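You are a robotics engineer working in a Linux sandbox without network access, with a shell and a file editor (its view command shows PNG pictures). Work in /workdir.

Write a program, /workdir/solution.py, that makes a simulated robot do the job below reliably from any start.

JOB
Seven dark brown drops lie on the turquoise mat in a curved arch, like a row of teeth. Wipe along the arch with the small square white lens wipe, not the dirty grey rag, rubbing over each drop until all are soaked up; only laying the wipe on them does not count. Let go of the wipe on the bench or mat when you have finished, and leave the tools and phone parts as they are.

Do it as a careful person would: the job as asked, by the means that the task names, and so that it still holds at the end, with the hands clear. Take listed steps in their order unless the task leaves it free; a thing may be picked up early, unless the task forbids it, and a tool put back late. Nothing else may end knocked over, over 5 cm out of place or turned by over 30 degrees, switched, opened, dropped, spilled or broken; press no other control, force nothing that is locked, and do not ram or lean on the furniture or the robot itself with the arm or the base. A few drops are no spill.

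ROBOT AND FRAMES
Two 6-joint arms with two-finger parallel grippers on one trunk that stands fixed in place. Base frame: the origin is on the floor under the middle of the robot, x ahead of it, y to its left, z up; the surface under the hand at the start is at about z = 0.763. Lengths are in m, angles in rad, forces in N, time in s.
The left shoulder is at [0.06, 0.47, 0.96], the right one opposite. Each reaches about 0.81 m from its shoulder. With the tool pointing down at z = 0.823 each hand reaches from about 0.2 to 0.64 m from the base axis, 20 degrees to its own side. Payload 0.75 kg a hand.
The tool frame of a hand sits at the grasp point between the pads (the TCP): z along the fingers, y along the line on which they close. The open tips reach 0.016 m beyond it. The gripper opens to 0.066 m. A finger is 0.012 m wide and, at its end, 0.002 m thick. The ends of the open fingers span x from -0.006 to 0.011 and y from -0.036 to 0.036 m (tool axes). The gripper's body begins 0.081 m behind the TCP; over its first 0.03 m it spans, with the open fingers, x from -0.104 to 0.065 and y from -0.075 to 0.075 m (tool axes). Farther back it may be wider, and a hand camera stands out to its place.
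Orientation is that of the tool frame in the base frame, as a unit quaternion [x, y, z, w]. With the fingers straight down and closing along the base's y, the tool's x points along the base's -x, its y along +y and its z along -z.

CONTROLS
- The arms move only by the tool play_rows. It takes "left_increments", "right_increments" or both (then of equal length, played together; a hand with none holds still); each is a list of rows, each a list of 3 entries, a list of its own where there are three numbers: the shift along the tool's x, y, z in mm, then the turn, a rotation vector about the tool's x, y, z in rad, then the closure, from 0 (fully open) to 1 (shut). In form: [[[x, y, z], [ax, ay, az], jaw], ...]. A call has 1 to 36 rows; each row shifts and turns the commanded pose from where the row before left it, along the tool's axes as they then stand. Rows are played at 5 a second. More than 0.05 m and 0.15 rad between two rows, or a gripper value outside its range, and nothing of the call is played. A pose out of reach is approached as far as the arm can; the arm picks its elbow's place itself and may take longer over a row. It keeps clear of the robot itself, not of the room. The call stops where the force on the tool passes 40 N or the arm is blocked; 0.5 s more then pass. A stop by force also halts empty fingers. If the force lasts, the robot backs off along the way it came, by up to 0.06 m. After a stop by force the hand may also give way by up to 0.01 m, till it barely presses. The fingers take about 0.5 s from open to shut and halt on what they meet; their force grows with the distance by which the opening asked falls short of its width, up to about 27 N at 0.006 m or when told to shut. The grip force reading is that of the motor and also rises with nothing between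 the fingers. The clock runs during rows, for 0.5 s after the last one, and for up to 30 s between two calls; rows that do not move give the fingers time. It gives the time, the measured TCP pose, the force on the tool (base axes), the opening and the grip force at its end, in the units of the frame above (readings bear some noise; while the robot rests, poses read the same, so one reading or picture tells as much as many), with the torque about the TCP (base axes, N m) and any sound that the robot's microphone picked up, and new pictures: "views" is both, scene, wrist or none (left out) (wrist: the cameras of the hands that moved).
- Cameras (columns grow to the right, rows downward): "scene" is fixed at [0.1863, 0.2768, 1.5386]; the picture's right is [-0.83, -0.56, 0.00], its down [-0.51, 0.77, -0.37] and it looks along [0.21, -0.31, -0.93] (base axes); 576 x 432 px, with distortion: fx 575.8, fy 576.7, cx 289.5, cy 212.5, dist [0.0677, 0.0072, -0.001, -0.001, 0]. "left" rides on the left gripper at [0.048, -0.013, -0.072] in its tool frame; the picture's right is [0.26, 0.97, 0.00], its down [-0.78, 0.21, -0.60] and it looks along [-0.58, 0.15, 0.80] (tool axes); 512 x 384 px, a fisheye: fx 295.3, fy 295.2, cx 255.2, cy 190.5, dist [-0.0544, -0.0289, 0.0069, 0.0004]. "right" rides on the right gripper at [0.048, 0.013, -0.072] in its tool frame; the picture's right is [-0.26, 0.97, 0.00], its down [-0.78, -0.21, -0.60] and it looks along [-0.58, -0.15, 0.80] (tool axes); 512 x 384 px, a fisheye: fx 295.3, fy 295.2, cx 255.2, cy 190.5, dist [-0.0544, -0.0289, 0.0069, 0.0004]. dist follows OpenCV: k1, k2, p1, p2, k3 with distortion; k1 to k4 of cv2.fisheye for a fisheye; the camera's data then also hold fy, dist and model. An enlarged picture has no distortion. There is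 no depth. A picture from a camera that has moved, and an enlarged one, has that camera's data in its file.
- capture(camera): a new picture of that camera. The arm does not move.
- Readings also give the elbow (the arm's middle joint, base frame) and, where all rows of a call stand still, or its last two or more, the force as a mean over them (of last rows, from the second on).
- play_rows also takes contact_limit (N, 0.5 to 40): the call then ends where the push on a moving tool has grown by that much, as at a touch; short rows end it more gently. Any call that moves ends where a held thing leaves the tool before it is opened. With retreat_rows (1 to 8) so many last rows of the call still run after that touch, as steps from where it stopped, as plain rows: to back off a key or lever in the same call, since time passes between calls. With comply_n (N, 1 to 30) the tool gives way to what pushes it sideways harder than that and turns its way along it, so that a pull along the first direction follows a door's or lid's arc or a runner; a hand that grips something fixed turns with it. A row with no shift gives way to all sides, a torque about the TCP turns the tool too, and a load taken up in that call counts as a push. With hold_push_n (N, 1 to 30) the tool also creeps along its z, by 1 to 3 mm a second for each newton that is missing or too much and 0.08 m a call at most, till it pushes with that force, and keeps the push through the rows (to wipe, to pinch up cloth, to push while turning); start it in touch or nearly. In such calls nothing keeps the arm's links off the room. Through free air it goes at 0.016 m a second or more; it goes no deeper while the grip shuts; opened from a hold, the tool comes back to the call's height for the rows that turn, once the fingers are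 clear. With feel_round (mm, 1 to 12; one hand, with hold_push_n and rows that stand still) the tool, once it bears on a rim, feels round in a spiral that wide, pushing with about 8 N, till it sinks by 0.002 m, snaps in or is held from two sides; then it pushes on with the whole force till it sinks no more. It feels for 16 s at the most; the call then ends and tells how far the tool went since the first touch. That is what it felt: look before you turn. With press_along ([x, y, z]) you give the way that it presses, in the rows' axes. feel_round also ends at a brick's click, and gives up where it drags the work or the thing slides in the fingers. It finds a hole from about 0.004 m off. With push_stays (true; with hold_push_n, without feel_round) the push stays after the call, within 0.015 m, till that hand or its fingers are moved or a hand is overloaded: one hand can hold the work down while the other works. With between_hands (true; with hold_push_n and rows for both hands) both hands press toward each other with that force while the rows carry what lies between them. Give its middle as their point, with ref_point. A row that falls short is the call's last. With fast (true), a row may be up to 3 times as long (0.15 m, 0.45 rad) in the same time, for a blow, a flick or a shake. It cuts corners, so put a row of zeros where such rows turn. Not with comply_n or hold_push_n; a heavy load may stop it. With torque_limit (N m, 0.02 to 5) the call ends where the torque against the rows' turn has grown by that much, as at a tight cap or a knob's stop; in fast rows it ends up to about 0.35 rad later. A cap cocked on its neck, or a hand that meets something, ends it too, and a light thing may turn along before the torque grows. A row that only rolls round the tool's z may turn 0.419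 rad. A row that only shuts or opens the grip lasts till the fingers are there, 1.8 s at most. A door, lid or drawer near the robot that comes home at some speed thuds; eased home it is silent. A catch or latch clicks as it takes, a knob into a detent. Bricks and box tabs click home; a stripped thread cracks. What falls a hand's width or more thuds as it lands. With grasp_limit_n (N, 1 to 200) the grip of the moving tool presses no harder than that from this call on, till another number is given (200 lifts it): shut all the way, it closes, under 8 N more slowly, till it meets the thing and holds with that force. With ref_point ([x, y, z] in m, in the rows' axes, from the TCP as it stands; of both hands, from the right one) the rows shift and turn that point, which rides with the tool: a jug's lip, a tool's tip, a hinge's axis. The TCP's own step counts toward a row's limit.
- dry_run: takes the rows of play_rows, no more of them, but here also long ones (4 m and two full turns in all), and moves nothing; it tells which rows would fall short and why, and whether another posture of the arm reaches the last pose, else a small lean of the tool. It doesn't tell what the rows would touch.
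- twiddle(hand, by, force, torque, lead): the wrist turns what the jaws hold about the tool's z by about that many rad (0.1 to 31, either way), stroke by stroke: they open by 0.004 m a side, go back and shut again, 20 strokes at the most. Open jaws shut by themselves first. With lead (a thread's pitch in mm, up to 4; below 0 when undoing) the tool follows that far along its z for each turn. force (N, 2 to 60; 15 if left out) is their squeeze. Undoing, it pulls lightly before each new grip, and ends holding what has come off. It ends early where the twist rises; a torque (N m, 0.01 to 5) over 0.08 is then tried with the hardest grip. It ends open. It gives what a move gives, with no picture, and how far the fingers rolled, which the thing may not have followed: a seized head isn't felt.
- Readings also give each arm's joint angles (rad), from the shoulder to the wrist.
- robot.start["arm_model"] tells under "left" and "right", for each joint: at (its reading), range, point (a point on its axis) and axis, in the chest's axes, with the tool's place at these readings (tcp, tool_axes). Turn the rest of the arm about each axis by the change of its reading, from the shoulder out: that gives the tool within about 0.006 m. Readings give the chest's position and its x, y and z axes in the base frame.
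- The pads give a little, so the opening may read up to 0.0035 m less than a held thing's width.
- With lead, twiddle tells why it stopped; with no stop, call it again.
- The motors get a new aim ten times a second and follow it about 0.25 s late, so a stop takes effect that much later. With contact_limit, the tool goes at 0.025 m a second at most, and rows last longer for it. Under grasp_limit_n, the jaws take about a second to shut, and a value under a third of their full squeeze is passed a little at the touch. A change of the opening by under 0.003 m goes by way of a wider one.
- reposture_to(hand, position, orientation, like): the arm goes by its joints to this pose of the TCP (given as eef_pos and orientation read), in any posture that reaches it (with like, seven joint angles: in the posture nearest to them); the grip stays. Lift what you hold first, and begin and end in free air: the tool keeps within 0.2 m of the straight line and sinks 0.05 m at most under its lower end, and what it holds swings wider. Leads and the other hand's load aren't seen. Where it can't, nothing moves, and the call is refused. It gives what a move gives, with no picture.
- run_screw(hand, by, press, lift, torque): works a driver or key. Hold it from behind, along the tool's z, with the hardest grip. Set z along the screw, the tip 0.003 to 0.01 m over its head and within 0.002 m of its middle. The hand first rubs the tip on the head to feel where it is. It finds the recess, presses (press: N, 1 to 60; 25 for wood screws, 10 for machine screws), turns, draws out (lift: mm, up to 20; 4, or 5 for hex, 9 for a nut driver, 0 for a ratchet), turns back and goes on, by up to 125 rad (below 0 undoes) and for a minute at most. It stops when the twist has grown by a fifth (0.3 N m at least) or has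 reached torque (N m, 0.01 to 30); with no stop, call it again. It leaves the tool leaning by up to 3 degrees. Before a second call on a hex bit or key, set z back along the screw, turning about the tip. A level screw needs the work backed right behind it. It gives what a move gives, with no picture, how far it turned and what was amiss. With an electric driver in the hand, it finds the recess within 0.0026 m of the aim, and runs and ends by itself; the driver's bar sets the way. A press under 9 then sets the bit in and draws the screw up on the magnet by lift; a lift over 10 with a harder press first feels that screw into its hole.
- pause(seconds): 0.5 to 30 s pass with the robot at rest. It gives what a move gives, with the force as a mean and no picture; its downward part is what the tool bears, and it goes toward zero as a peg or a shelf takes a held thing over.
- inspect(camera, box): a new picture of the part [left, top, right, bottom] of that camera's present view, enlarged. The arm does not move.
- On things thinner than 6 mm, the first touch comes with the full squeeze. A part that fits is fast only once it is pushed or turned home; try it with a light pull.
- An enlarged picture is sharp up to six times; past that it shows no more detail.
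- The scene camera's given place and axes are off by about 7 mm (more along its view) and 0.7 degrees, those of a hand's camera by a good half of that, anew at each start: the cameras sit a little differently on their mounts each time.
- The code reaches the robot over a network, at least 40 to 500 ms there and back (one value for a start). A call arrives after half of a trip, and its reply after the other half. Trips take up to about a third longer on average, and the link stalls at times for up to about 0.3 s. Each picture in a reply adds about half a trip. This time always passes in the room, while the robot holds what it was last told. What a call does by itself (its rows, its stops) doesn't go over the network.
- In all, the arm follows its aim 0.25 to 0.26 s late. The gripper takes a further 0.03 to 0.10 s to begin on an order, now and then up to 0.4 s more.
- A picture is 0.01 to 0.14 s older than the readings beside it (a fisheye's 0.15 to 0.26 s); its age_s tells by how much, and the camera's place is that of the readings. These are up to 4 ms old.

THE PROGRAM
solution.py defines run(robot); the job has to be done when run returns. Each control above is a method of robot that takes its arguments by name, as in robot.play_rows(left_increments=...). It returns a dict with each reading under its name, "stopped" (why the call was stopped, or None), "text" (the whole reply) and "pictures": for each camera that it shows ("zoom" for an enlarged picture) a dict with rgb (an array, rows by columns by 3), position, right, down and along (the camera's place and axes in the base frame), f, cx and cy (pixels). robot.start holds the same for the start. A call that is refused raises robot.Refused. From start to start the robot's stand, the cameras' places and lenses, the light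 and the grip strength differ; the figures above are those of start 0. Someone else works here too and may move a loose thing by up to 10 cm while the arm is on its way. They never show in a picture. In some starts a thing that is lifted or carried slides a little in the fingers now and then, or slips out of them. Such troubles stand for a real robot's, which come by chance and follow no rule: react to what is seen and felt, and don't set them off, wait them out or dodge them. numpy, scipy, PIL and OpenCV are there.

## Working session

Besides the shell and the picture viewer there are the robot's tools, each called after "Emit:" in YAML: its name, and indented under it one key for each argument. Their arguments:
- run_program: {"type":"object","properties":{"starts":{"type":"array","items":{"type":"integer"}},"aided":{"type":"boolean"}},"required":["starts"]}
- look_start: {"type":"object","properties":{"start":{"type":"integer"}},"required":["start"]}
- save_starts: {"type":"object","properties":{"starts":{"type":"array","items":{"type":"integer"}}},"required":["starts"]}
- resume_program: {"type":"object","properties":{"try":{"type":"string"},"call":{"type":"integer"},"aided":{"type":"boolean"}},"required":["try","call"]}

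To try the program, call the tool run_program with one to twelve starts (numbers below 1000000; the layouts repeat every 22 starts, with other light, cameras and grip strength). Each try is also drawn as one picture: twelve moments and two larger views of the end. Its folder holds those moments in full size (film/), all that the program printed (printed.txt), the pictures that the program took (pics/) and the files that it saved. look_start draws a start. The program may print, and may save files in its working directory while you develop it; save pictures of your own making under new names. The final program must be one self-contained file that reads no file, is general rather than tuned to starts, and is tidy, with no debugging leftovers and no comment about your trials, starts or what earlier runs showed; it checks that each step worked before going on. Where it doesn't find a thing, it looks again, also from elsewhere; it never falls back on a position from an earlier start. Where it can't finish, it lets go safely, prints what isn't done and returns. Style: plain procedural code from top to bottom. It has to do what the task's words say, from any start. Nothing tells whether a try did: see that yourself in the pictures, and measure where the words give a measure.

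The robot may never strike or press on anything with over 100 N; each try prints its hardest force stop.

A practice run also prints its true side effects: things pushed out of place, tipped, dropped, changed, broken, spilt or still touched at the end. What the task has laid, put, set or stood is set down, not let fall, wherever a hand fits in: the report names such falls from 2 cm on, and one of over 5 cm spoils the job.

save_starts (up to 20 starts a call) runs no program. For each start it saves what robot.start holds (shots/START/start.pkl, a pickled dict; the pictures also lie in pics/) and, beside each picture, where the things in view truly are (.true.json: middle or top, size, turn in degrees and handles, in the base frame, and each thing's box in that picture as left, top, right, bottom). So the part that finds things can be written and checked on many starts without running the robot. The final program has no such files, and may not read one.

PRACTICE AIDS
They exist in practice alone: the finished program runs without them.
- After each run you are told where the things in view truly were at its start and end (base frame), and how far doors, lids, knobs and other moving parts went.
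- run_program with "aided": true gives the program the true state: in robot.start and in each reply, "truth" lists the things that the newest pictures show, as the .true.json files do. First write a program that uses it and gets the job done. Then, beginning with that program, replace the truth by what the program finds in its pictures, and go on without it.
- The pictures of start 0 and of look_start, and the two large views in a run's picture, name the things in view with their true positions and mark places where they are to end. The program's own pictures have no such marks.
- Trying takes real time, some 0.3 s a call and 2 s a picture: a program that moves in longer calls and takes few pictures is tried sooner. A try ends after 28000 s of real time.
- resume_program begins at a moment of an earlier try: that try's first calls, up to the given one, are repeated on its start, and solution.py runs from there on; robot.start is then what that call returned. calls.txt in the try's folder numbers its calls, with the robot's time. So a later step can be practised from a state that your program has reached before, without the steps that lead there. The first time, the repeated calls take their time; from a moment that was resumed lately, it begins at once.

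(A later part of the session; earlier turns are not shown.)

```bash
cd /workdir; cat dev/main.py
```

```text
"""Wipe the arch of drops off the repair mat with the white lens wipe (left hand)."""
import cv2
import numpy as np
from scipy.ndimage import gaussian_filter1d
from scipy.spatial.transform import Rotation

MAT_Z = 0.763
TOUCH_Z = MAT_Z + 0.016                 # TCP height with the fingertips on the mat
HOP_Z = TOUCH_Z + 0.035                 # TCP height between strokes
LOOK_Z = TOUCH_Z + 0.09                 # TCP height from which the hand camera sees the whole wipe
DOWN = np.diag([-1.0, 1.0, -1.0])       # fingers down, closing along the base's y
SHOULDER = np.array([0.06, 0.47])
REACH = 0.62                            # of the fingertips on the mat, from the shoulder
YAW_MIDDLE, YAW_RANGE = -0.8, 2.7       # how far the wrist can turn the hand about the vertical
RIGHT_PARK = [0.19, -0.18, 1.05]
LEFT_PARKS = [[0.36, 0.42, 1.0], [0.22, 0.3, 1.05], [0.42, 0.5, 1.05]]
SLACK = 0.0075                          # how far joint friction makes the tool trail its command
SLOPE = 0.03                            # how far the hand goes on while it lands
SOAK_SPEED = 0.012                      # slow enough for the wipe to soak up a drop rather than push it along
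RUB_SPEED = 0.025                       # the speed at which the robot plays long rows under a contact limit
SIDEWAYS, IN_LINE = np.pi / 2, 0.0      # yaw minus heading: the wipe's long side to the right, or trailing
TAIL = 0.025                            # how far the wipe trails behind the fingertips
DROPS = 7
ROUNDS = 6

CELL = 0.0005                           # maps of the bench: columns run along x, rows along y
ORIGIN = np.array([0.15, -0.2])
GRID = ORIGIN + CELL * np.dstack(np.meshgrid(np.arange(1000), np.arange(1400)))
def log(*a):  # DEV
    with open('log.txt', 'a') as f: print(*[np.round(x, 4).tolist() if isinstance(x, np.ndarray) else x for x in a], file=f)  # DEV


# ---------------------------------------------------------------- seeing

def cells(points):
    """Column and row in the maps of base-frame points."""
    return np.clip(np.rint((np.asarray(points) - ORIGIN) / CELL), 0, [999, 1399]).astype(np.int32)


def value_at(field, points):
    index = cells(points)
    return field[index[..., 1], index[..., 0]]


def disc(width):
    size = int(width / CELL) | 1
    return cv2.getStructuringElement(cv2.MORPH_ELLIPSE, (size, size))


def band(path, width):
    """Map of the ground along a path."""
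    return cv2.polylines(np.zeros(GRID.shape[:2], np.uint8), [cells(path)], False, 1, int(width / CELL))


def project(picture, points):
    """Pixels at which points on the mat appear in a picture."""
    rays = np.concatenate([points, np.full_like(points[..., :1], MAT_Z)], -1) - picture["position"]
    x, y, z = (rays @ np.asarray(picture[axis]) for axis in ("right", "down", "along"))
    radius = np.maximum(np.hypot(x, y), 1e-9)
    angle = np.minimum(np.arctan2(radius, z), 1.2)
    k = picture.get("dist")
    if picture.get("model") == "fisheye":
        bent = angle * np.polyval([*k[::-1], 1], angle ** 2)
    elif k is not None:
        bent = np.tan(angle) * np.polyval([k[4], k[1], k[0], 1], np.tan(angle) ** 2)
    else:
        bent = np.tan(angle)
    return np.stack([picture["cx"] + picture["f"] * bent * x / radius,
                     picture["cy"] + picture.get("fy", picture["f"]) * bent * y / radius], -1)


def top_view(picture, shift=0.0):
    """Maps of a picture: its shade, and where it shows mat, liquid, something pale or white, and something dark."""
    pixels = project(picture, GRID - shift).astype(np.float32)
    colours = cv2.remap(picture["rgb"].astype(np.float32), pixels[..., 0], pixels[..., 1], cv2.INTER_LINEAR)
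    colours = cv2.GaussianBlur(colours, (0, 0), 1.0)
    red, green, blue = colours.transpose(2, 0, 1)
    turquoise = (np.minimum(green, blue) > 1.5 * red) & (green > 0.74 * blue) & (blue > 0.9 * green) & (green > 45)
    mat_colour = np.median(colours[turquoise], axis=0) if turquoise.any() else np.inf
    r, g, b = (colours / mat_colour).transpose(2, 0, 1)
    liquid = (g > 1.13 * b) & (g < 0.8) & (r * b < 1.3 * g * g)
    pale = (red > 0.78 * blue) & (blue > 0.5 * red) & (r > 1.4)
    return {"shade": g, "mat": (g > 0.3) & (g > 0.78 * b) & (g < 1.13 * b) & (r < 1.5 * g),
            "liquid": liquid, "pale": pale, "white": pale & (g > 0.95),
            "dark": (g < 0.5) & (r > 1.7 * g) & ~liquid}


def blobs(mask, operation, width):
    """Middle, area and convex outline of each patch of a cleaned mask, the largest first."""
    mask = cv2.morphologyEx(mask.astype(np.uint8), operation, disc(width))
    found = []
    for outline in cv2.findContours(mask, cv2.RETR_EXTERNAL, cv2.CHAIN_APPROX_SIMPLE)[0]:
        hull = cv2.convexHull(outline)
        moments = cv2.moments(hull)
        if moments["m00"] > 0:
            middle = ORIGIN + CELL * np.array([moments["m10"], moments["m01"]]) / moments["m00"]
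            found.append((middle, moments["m00"] * CELL ** 2, hull))
    return sorted(found, key=lambda blob: -blob[1])


def find_drops(view):
    """The longest chain of drops with mat around them, in order from its left end to its right."""
    ring = 0.012 * np.array([[np.cos(a), np.sin(a)] for a in np.arange(0, 6.2, 0.2)])
    drops = np.array([middle for middle, area, _ in blobs(view["liquid"], cv2.MORPH_CLOSE, 0.003)
                      if 4e-5 < area < 3e-4 and value_at(view["mat"], middle + ring).mean() > 0.7])
    if len(drops) < 3:
        return np.zeros((0, 2))
    linked = np.linalg.matrix_power(np.linalg.norm(drops[:, None] - drops, axis=2) < 0.055, len(drops))
    drops = drops[linked[np.argmax(linked.sum(axis=1))]]
    angles = np.arctan2(*(drops - drops.mean(axis=0)).T)
    order = np.argsort(angles)
    gaps = np.diff(angles[order], append=angles[order[0]] + 2 * np.pi)
    drops = np.roll(drops[order], -1 - np.argmax(gaps), axis=0)
    return drops if drops[0, 1] > drops[-1, 1] else drops[::-1]


def find_wipe(view, bench):
    """Middle of the wipe: a white square, or a pale crumpled thing on ground that was clear before."""
    for middle, area, hull in blobs(view["pale"], cv2.MORPH_OPEN, 0.009):
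        if not 1.2e-4 < area < 9e-3 or np.linalg.norm(middle - bench["arch"].mean(axis=0)) > 0.25:
            continue
        sides = CELL * np.array(cv2.minAreaRect(hull)[1])
        square = area > max(3.5e-3, 0.8 * sides.prod()) and sides.max() < 1.5 * sides.min()
        if square and value_at(view["white"], middle) or value_at(bench["clear"], middle):
            cv2.fillConvexPoly(bench["clear"], hull, 1)
            return middle
    return None


def scene_view(robot, shift=0.0, around=None):
    """Top view from the scene camera, enlarged round a place if one is given."""
    picture = robot.start["pictures"]["scene"]
    if around is None:
        return top_view(robot.capture(camera="scene")["pictures"]["scene"], shift)
    corners = project(picture, around - shift + 0.115 * np.array([[-1, -1], [-1, 1], [1, -1], [1, 1]]))
    corners = np.clip(corners, 0, np.array(picture["rgb"].shape[1::-1]) - 1).astype(int)
    log("ZOOM")  # DEV
    box = corners.min(axis=0).tolist() + corners.max(axis=0).tolist()
    return top_view(robot.inspect(camera="scene", box=box)["pictures"]["zoom"], shift)


def hand_view(arm):
    arm["now"] = arm["robot"].pause(seconds=0.5)
    return top_view(arm["robot"].capture(camera="left")["pictures"]["left"])


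# ---------------------------------------------------------------- moving
# A pose is [x, y, z, roll, pitch, yaw] of the TCP; with all angles zero the hand stands as DOWN.

def axes_of(pose):
    return Rotation.from_euler("XYZ", pose[3:]).as_matrix() @ DOWN


def tcp(arm):
    return np.array(arm["now"][arm["hand"] + "_eef_pos"])


def aim_at_reading(arm):
    turn = Rotation.from_quat(arm["now"][arm["hand"] + "_orientation"]) * Rotation.from_matrix(DOWN)
    roll, pitch, yaw = turn.as_euler("XYZ")
    arm["aim"] = np.array([*tcp(arm), roll, pitch, np.unwrap([arm["aim"][5], yaw])[1]])


def new_arm(robot, hand):
    arm = {"robot": robot, "hand": hand, "now": robot.start, "jaw": 0.0, "aim": np.zeros(6)}
    aim_at_reading(arm)
    return arm


def play(arm, poses, push=None):
    """Lead the hand through poses, one a row, bearing down if a push is given; False if it did not get through."""
    down = (-axes_of(arm["aim"])[2]).tolist()
    options = {"hold_push_n": push, "press_along": down, "contact_limit": 40} if push else {}
    rows = []
    for pose in np.array(poses):
        if push:
            pose[2] = arm["aim"][2]
        axes = axes_of(arm["aim"])
        turn = Rotation.from_matrix(axes.T @ axes_of(pose)).as_rotvec()
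        rows.append([(1000 * (pose - arm["aim"])[:3] @ axes).tolist(), turn.tolist(), arm["jaw"]])
        arm["aim"] = pose
    arm["now"] = arm["robot"].play_rows(**{arm["hand"] + "_increments": rows}, views="none", **options)
    n = arm["now"]; h = arm["hand"]  # DEV
    log("   ", len(rows), push or "", "t", n["time"], tcp(arm), ((arm["aim"][:3] - tcp(arm)) * 1000).round(), arm["aim"][3:].round(2), "F", n[h + "_force"], "open", n[h + "_opening"], (n["stopped"] or "")[:60], "REACH" if "out of reach" in n["text"] else "", [k for k in n if len(k) > 28 and "allow" not in k] or "")  # DEV
    if arm["now"]["stopped"] or "out of reach" in arm["now"]["text"]:
        aim_at_reading(arm)
        return False
    if push:
        arm["aim"][2] = tcp(arm)[2] - 0.01
    return True


def evenly(points, lengths):
    """Points along a line of points, at most one apart when its pieces have these lengths."""
    along = np.concatenate([[0], np.cumsum(lengths)])
    marks = np.linspace(0, along[-1], int(along[-1]) + 2)
    return np.column_stack([np.interp(marks, along, axis) for axis in np.transpose(points)])


def follow(arm, poses, step, push=None):
    """Go through poses in rows of a length (one for all, or one for each), shorter where the hand turns."""
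    poses = np.vstack([arm["aim"], poses])
    change = np.diff(poses, axis=0)
    shifts = np.linalg.norm(change[:, :2] if push else change[:, :3], axis=1)
    rows = evenly(poses, np.maximum(shifts / step, np.linalg.norm(change[:, 3:], axis=1) / 0.135))[1:]
    return all(play(arm, part, push) for part in np.split(rows, range(len(rows) % 36 or 36, len(rows), 36)))


def move(arm, place, angles=(0, 0, 0), speed=0.15):
    """Go straight to a pose, and correct until the reading is near it."""
    target = np.array([*place, *angles], dtype=float)
    for _ in range(3):
        if follow(arm, target, speed / 5):
            if np.linalg.norm(place - tcp(arm)) < 0.022:
                return True
            target[:3] += np.clip(place - tcp(arm), -0.015, 0.015)
    return False


def rise(arm, height):
    return arm["aim"][2] >= height or move(arm, [*arm["aim"][:2], height], arm["aim"][3:], 0.075)


def touch_down(arm, place, angles):
    """Lower the fingertips onto the mat at a place, until they bear on it."""
    if not (move(arm, [*place, HOP_Z], angles) and move(arm, [*place, TOUCH_Z + 0.002], angles, 0.06)):
        return False
    for _ in range(4):
        before = tcp(arm)[2]
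        play(arm, [arm["aim"]] * 3, push=4)
        if tcp(arm)[2] < TOUCH_Z + 0.008 and before - tcp(arm)[2] < 0.002:
            return True
    return False


def unit(vectors):
    return vectors / np.linalg.norm(vectors, axis=-1, keepdims=True)


def left_of(ways):
    return ways[..., ::-1] * [-1, 1]


def yaw_along(ways, lead):
    """Yaws at which the hand keeps its bearing to these ways, in the turn that the wrist reaches best."""
    yaws = np.unwrap(np.arctan2(ways[:, 1], ways[:, 0])) + lead
    return yaws - 2 * np.pi * np.round(((yaws.min() + yaws.max()) / 2 - YAW_MIDDLE) / (2 * np.pi))


def glide(arm, path, speeds, lead):
    """Land on a slope and rub along a path, at a speed for each of its points.

    The hand turns with the path, so that the wipe always trails behind it and is not rolled into a ball.
    It leans outward where the arm is nearly stretched, and aims ahead by the slack of the joints.
    """
    log("GLIDE", np.array(path))  # DEV
    marks = np.column_stack([path, np.broadcast_to(speeds, len(path))])
    marks = evenly(marks, np.linalg.norm(np.diff(path, axis=0), axis=1) / 0.002)
    points, steps = marks[:, :2], np.where(marks[:, 2] < 0.99 * RUB_SPEED, marks[:, 2] / 5, 0.03)
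    ways = unit(gaussian_filter1d(np.gradient(points, axis=0), 5, axis=0, mode="nearest"))
    outward = unit(points - SHOULDER)
    lean = outward * np.clip(4 * (np.linalg.norm(points - SHOULDER, axis=1, keepdims=True) - 0.53), 0, 0.3)
    aims = points - (TOUCH_Z - MAT_Z) * lean
    for axis in (outward, left_of(outward)):
        aims += SLACK * axis * np.clip(3 * (ways * axis).sum(axis=1, keepdims=True), -1, 1)
    yaws = np.clip(yaw_along(ways, lead), YAW_MIDDLE - YAW_RANGE, YAW_MIDDLE + YAW_RANGE)
    poses = np.column_stack([aims, np.full(len(aims), TOUCH_Z - 0.004), lean[:, 1], -lean[:, 0], yaws])

    if not (rise(arm, HOP_Z) and move(arm, [*aims[0] - SLOPE * ways[0], HOP_Z], poses[0, 3:])
            and follow(arm, poses[0], 0.01)):
        return False
    side = left_of(ways[0])
    poses[:, :2] += side * np.clip((aims[0] - SLACK * ways[0] - tcp(arm)[:2]) @ side, -0.01, 0.01)
    return (follow(arm, poses[1:], steps[1:], push=2) and tcp(arm)[2] < TOUCH_Z + 0.01
            and np.linalg.norm(tcp(arm)[:2] - points[-1]) < 0.025)


def holding(arm):
    return arm["jaw"] == 1.0 and 0.0004 < arm["now"]["left_opening"] < 0.015


# ---------------------------------------------------------------- the steps of the job

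def study_bench(arm):
    """Find the arch, the wipe and the clear ground, in the frame in which the arm reads its own place."""
    robot = arm["robot"]
    arch = np.zeros((0, 2))
    for park in LEFT_PARKS:
        move(arm, park)
        picture = robot.capture(camera="scene")["pictures"]["scene"]
        rough = find_drops(top_view(picture))
        if len(rough):
            arch = max(arch, rough, find_drops(scene_view(robot, around=rough.mean(axis=0))), key=len)
        if len(arch) >= DROPS:
            break
    log("arch", arch)  # DEV
    if len(arch) < 4:
        return None

    # The hand camera, low over the drops, tells by how much the scene camera is off.
    for back, height in ((0.005, HOP_Z), (0.03, HOP_Z + 0.02), (-0.02, HOP_Z + 0.04)):
        above = arch.mean(axis=0) - [back, 0]
        move(arm, [*above, LOOK_Z + 0.04])
        move(arm, [*above, height], speed=0.1)
        seen = find_drops(hand_view(arm))
        pairs = (seen[:, None] - arch).reshape(-1, 2)
        agree = np.linalg.norm(pairs[:, None] - pairs, axis=2) < 0.007
        if len(pairs) and agree.sum(axis=1).max() >= 4:
            break
    else:
        return None
    shift = np.median(pairs[agree[np.argmax(agree.sum(axis=1))]], axis=0)
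    log("seen", seen, "shift", shift, "from", agree.sum(axis=1).max())  # DEV
    return map_bench(top_view(picture, shift), arch + shift, shift)


def map_bench(view, arch, shift):
    clear = cv2.morphologyEx(view["mat"].astype(np.uint8), cv2.MORPH_CLOSE, disc(0.003)) | band(arch, 0.03)
    bench = {"arch": arch, "shift": shift, "clear": clear, "rubbed": band(arch, 0.06),
             "home": arch[0] + [-0.01, 0.07]}
    bench["wipe"] = find_wipe(view, bench)
    return bench


def hover_over_wipe(arm, bench):
    """Bring the hand over the wipe and see that it is there; look for it afresh where it is not."""
    for park in [None] + LEFT_PARKS:
        if park is not None:
            rise(arm, LOOK_Z + 0.06)
            move(arm, park)
            bench["wipe"] = find_wipe(scene_view(arm["robot"], bench["shift"]), bench)
        for _ in range(3):
            if bench["wipe"] is None:
                break
            move(arm, [*bench["wipe"] + [0.005, 0], LOOK_Z])
            seen = find_wipe(hand_view(arm), bench)
            log("wipe", bench["wipe"], "hand camera", seen)  # DEV
            if seen is not None and np.linalg.norm(seen - bench["wipe"]) < 0.016:
                return True
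            bench["wipe"] = seen
    return False


def pick_up_wipe(arm, bench):
    """Pinch up a fold of the wipe. Both fingertips must bear on it, so each new try leans the hand anew."""
    for lean in (0, -0.05, 0.05, -0.09, 0.09, -0.025, 0.025, 0):
        arm["jaw"] = 0.0
        rise(arm, LOOK_Z)
        if not hover_over_wipe(arm, bench):
            return False
        arm["jaw"] = 0.3
        if touch_down(arm, bench["wipe"] + [0.004, -0.004], (lean, 0, 0)):
            arm["jaw"] = 1.0
            play(arm, [arm["aim"]] * 3)
            rise(arm, HOP_Z)
            log("PINCH", lean, holding(arm), arm["now"]["left_opening"], arm["now"]["left_grasp_force"])  # DEV
            if holding(arm):
                return True
    return False


def rub(arm, bench, path, speeds, lead):
    """Rub along a path with the wipe; if the wipe is lost on the way, take it up again and repeat."""
    bench["rubbed"] |= band(path, 0.07)
    for _ in range(4):
        if not (holding(arm) or pick_up_wipe(arm, bench)):
            return False
        done = glide(arm, path, speeds, lead)
        bench["wipe"] = tcp(arm)[:2]
        rise(arm, HOP_Z)
        if holding(arm):
            return done
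    return False


def round_the_arch(bench, first, last, offset, lane=None):
    """Path and speeds over some of the drops, a little outside them, and back along a lane before the arch."""
    arch = bench["arch"]
    across = unit(arch[0] - arch[-1])
    inward = left_of(across)
    line = arch + offset * unit(arch - (arch[0] + arch[-1]) / 2)
    line = np.vstack([line[0] + 0.025 * inward, line])
    if lane is None:
        return line[first:last + 2]
    turn = np.radians([0, 30, 60, 90])[:, None]
    bend = line[-1] + (lane - 0.025) * inward + 0.025 * (np.sin(turn) * inward + (1 - np.cos(turn)) * across)
    return np.array([*line[first:], *bend, arch[0] + lane * inward + 0.08 * across])


def rub_arch(arm, bench):
    """Rub along the arch: its first half slowly, while the wipe still soaks, then on to its end."""
    path = round_the_arch(bench, 0, 4, 0.003)
    path[-1] = path[-2:].mean(axis=0)
    if not rub(arm, bench, path, SOAK_SPEED, SIDEWAYS):
        return False
    bench["before"] = survey(arm, bench)
    find_puddles(bench, bench["before"])  # DEV
    path = round_the_arch(bench, 0, 6, 0.008, 0.06)
    if not rub(arm, bench, path, np.where(np.arange(len(path)) < 6, SOAK_SPEED, RUB_SPEED), SIDEWAYS):
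        return False
    find_puddles(bench, survey(arm, bench))  # DEV
    return rub(arm, bench, round_the_arch(bench, 3, 6, 0.006, 0.04), RUB_SPEED, SIDEWAYS)


def survey(arm, bench):
    """Hold the wipe aside and look at the mat; None if the arm hides it from every place."""
    rise(arm, HOP_Z)
    aside = [*bench["home"] + [0, 0.05], LOOK_Z - 0.015]
    for place, roll in [(aside, -0.7)] + [(park, 0) for park in LEFT_PARKS]:
        move(arm, place, (roll, 0, 0))
        view = scene_view(arm["robot"], bench["shift"], bench["arch"].mean(axis=0) + [-0.03, 0.025])
        hidden = view["dark"] & band(bench["arch"], 0.05)
        log("hidden", hidden.sum() * CELL ** 2 * 1e6, "t", arm["now"]["time"])  # DEV
        if hidden.sum() * CELL ** 2 < 2e-4:
            return view
    return None


def find_puddles(bench, view):
    """Middle and area of the liquid that is left where the wipe has been, the largest puddle first."""
    found = [(middle, area) for middle, area, _ in blobs(view["liquid"], cv2.MORPH_CLOSE, 0.002)
             if area > 2e-6 and value_at(bench["rubbed"] & bench["clear"], middle)]
    log("SURVEY area", round(sum(a for _, a in found) * 1e6), [(round(a * 1e6), *m.round(3).tolist()) for m, a in found])  # DEV
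    return found


def dry_ground(bench, view):
    """Map of the mat that has kept its shade; where it is damp it is a few percent darker, or it shines."""
    before, now = (cv2.GaussianBlur(v["shade"], (0, 0), 3) + 0.01 for v in (bench["before"], view))
    change = now / before
    change /= np.percentile(change[view["mat"] & bench["before"]["mat"]], 65)
    return np.uint8(np.abs(change - 1) < 0.03)


def stroke_through(bench, dry, puddle, area, yaw):
    """The stroke through a puddle that best rubs it out on dry mat and keeps clear of other things, or None.

    A full wipe pushes liquid along: it gathers more on damp mat, and loses it on dry mat.
    """
    room = CELL * cv2.distanceTransform(bench["clear"], cv2.DIST_L2, 5)
    dryness = cv2.blur(np.float32(dry), (30, 30))
    near_arch = band(bench["arch"], 0.03)
    along = np.arange(-0.015 - SLOPE, 0.22, 0.005)
    start, middle, tail = np.searchsorted(along, [-0.016, -0.001, TAIL - 0.001])
    margin = np.interp(along, [-0.04, 0, 0.03], [0.012, min(0.028, value_at(room, puddle) - 0.003), 0.028])
    best = None
    for heading in np.radians(np.arange(0, 360, 10)):
        for curve in (0, 5, -5, 10, -10, 17, -17):
            angles = heading + curve * np.clip(along, 0, 0.13)
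            ways = np.column_stack([np.cos(angles), np.sin(angles)])
            path = 0.005 * np.cumsum(ways, axis=0)
            path += puddle - path[middle]
            yaws = angles + yaw_along(ways[:1], IN_LINE) - heading
            free = ((value_at(room, path) > margin) & (np.linalg.norm(path - SHOULDER, axis=1) < REACH)
                    & (np.abs(yaws - YAW_MIDDLE) < YAW_RANGE + 0.3))
            end = np.argmin(np.append(free, False))
            if end <= tail:
                continue
            swath = path[start:end - (tail - middle) // 2]
            change = 1.5 - 4.5 * value_at(dryness, swath)
            change[:middle - start] = np.maximum(change[:middle - start], 0)
            load = np.maximum(1e6 * area + 25 + np.cumsum(change), 0)
            used = np.argmin(load)
            cost = (load[used] + 0.1 * used + 0.5 * value_at(near_arch, swath[:used]).sum()
                    + 0.3 * abs(curve) + abs(yaws[0] - yaw))
            if best is None or cost < best[0]:
                best = cost, path[start:min(end, start + used + tail - middle + 1)]
    if best: log("STROKE", puddle, round(area * 1e6), "to", best[1][-1], "cost", round(best[0], 1))  # DEV


def rub_leftovers(arm, bench):
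    """Rub over whatever liquid is still to be seen; gives the puddles left at the end, or None if unseen."""
    for rounds_left in range(ROUNDS, -1, -1):
        view = survey(arm, bench)
        puddles = view and find_puddles(bench, view)
        if not puddles or not rounds_left:
            return puddles
        dry = dry_ground(bench, view)
        cv2.imwrite("dry%d.png" % rounds_left, dry * 127 + bench["clear"] * 127)  # DEV
        passed = np.zeros_like(dry)
        for middle, area in puddles[:3]:
            path = None if value_at(passed, middle) else stroke_through(bench, dry & ~passed, middle, area, arm["aim"][5])
            if path is not None:
                rub(arm, bench, path, RUB_SPEED, IN_LINE)
                passed |= band(path, 0.016)


def put_down_wipe(arm, bench):
    """Lay the wipe on the mat, trailing it out, let go, and see that it stays there."""
    path = bench["home"] - np.array([[0, 0.015], [0, 0.04]])
    for _ in range(4):
        glide(arm, path, [RUB_SPEED] * 2)
        move(arm, [*tcp(arm)[:2], TOUCH_Z + 0.012], speed=0.03)
        arm["jaw"] = 0.4
        play(arm, [arm["aim"]] * 4)
        arm["jaw"] = 0.0
        rise(arm, HOP_Z)
        move(arm, [*path[1] - [0.05, 0], HOP_Z])
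        lying = hand_view(arm)["pale"] & (np.linalg.norm(GRID - path[1] - [0.005, 0.01], axis=2) < 0.03)
        log("lying", lying.sum() * CELL ** 2 * 1e6)  # DEV
        if lying.sum() * CELL ** 2 > 6e-5:
            return True
    return False


def run(robot):
    move(new_arm(robot, "right"), RIGHT_PARK)
    arm = new_arm(robot, "left")
    bench = study_bench(arm)
    pick_up_wipe(arm, bench)
    log("arch rubbed", rub_arch(arm, bench))
    log("clean", rub_leftovers(arm, bench))
    log("put down", put_down_wipe(arm, bench))
    rise(arm, LOOK_Z + 0.06)
    move(arm, LEFT_PARKS[0])
    robot.pause(seconds=20); scene_view(robot, bench["shift"], bench["arch"].mean(axis=0) - [0.03, -0.02])  # DEV
```

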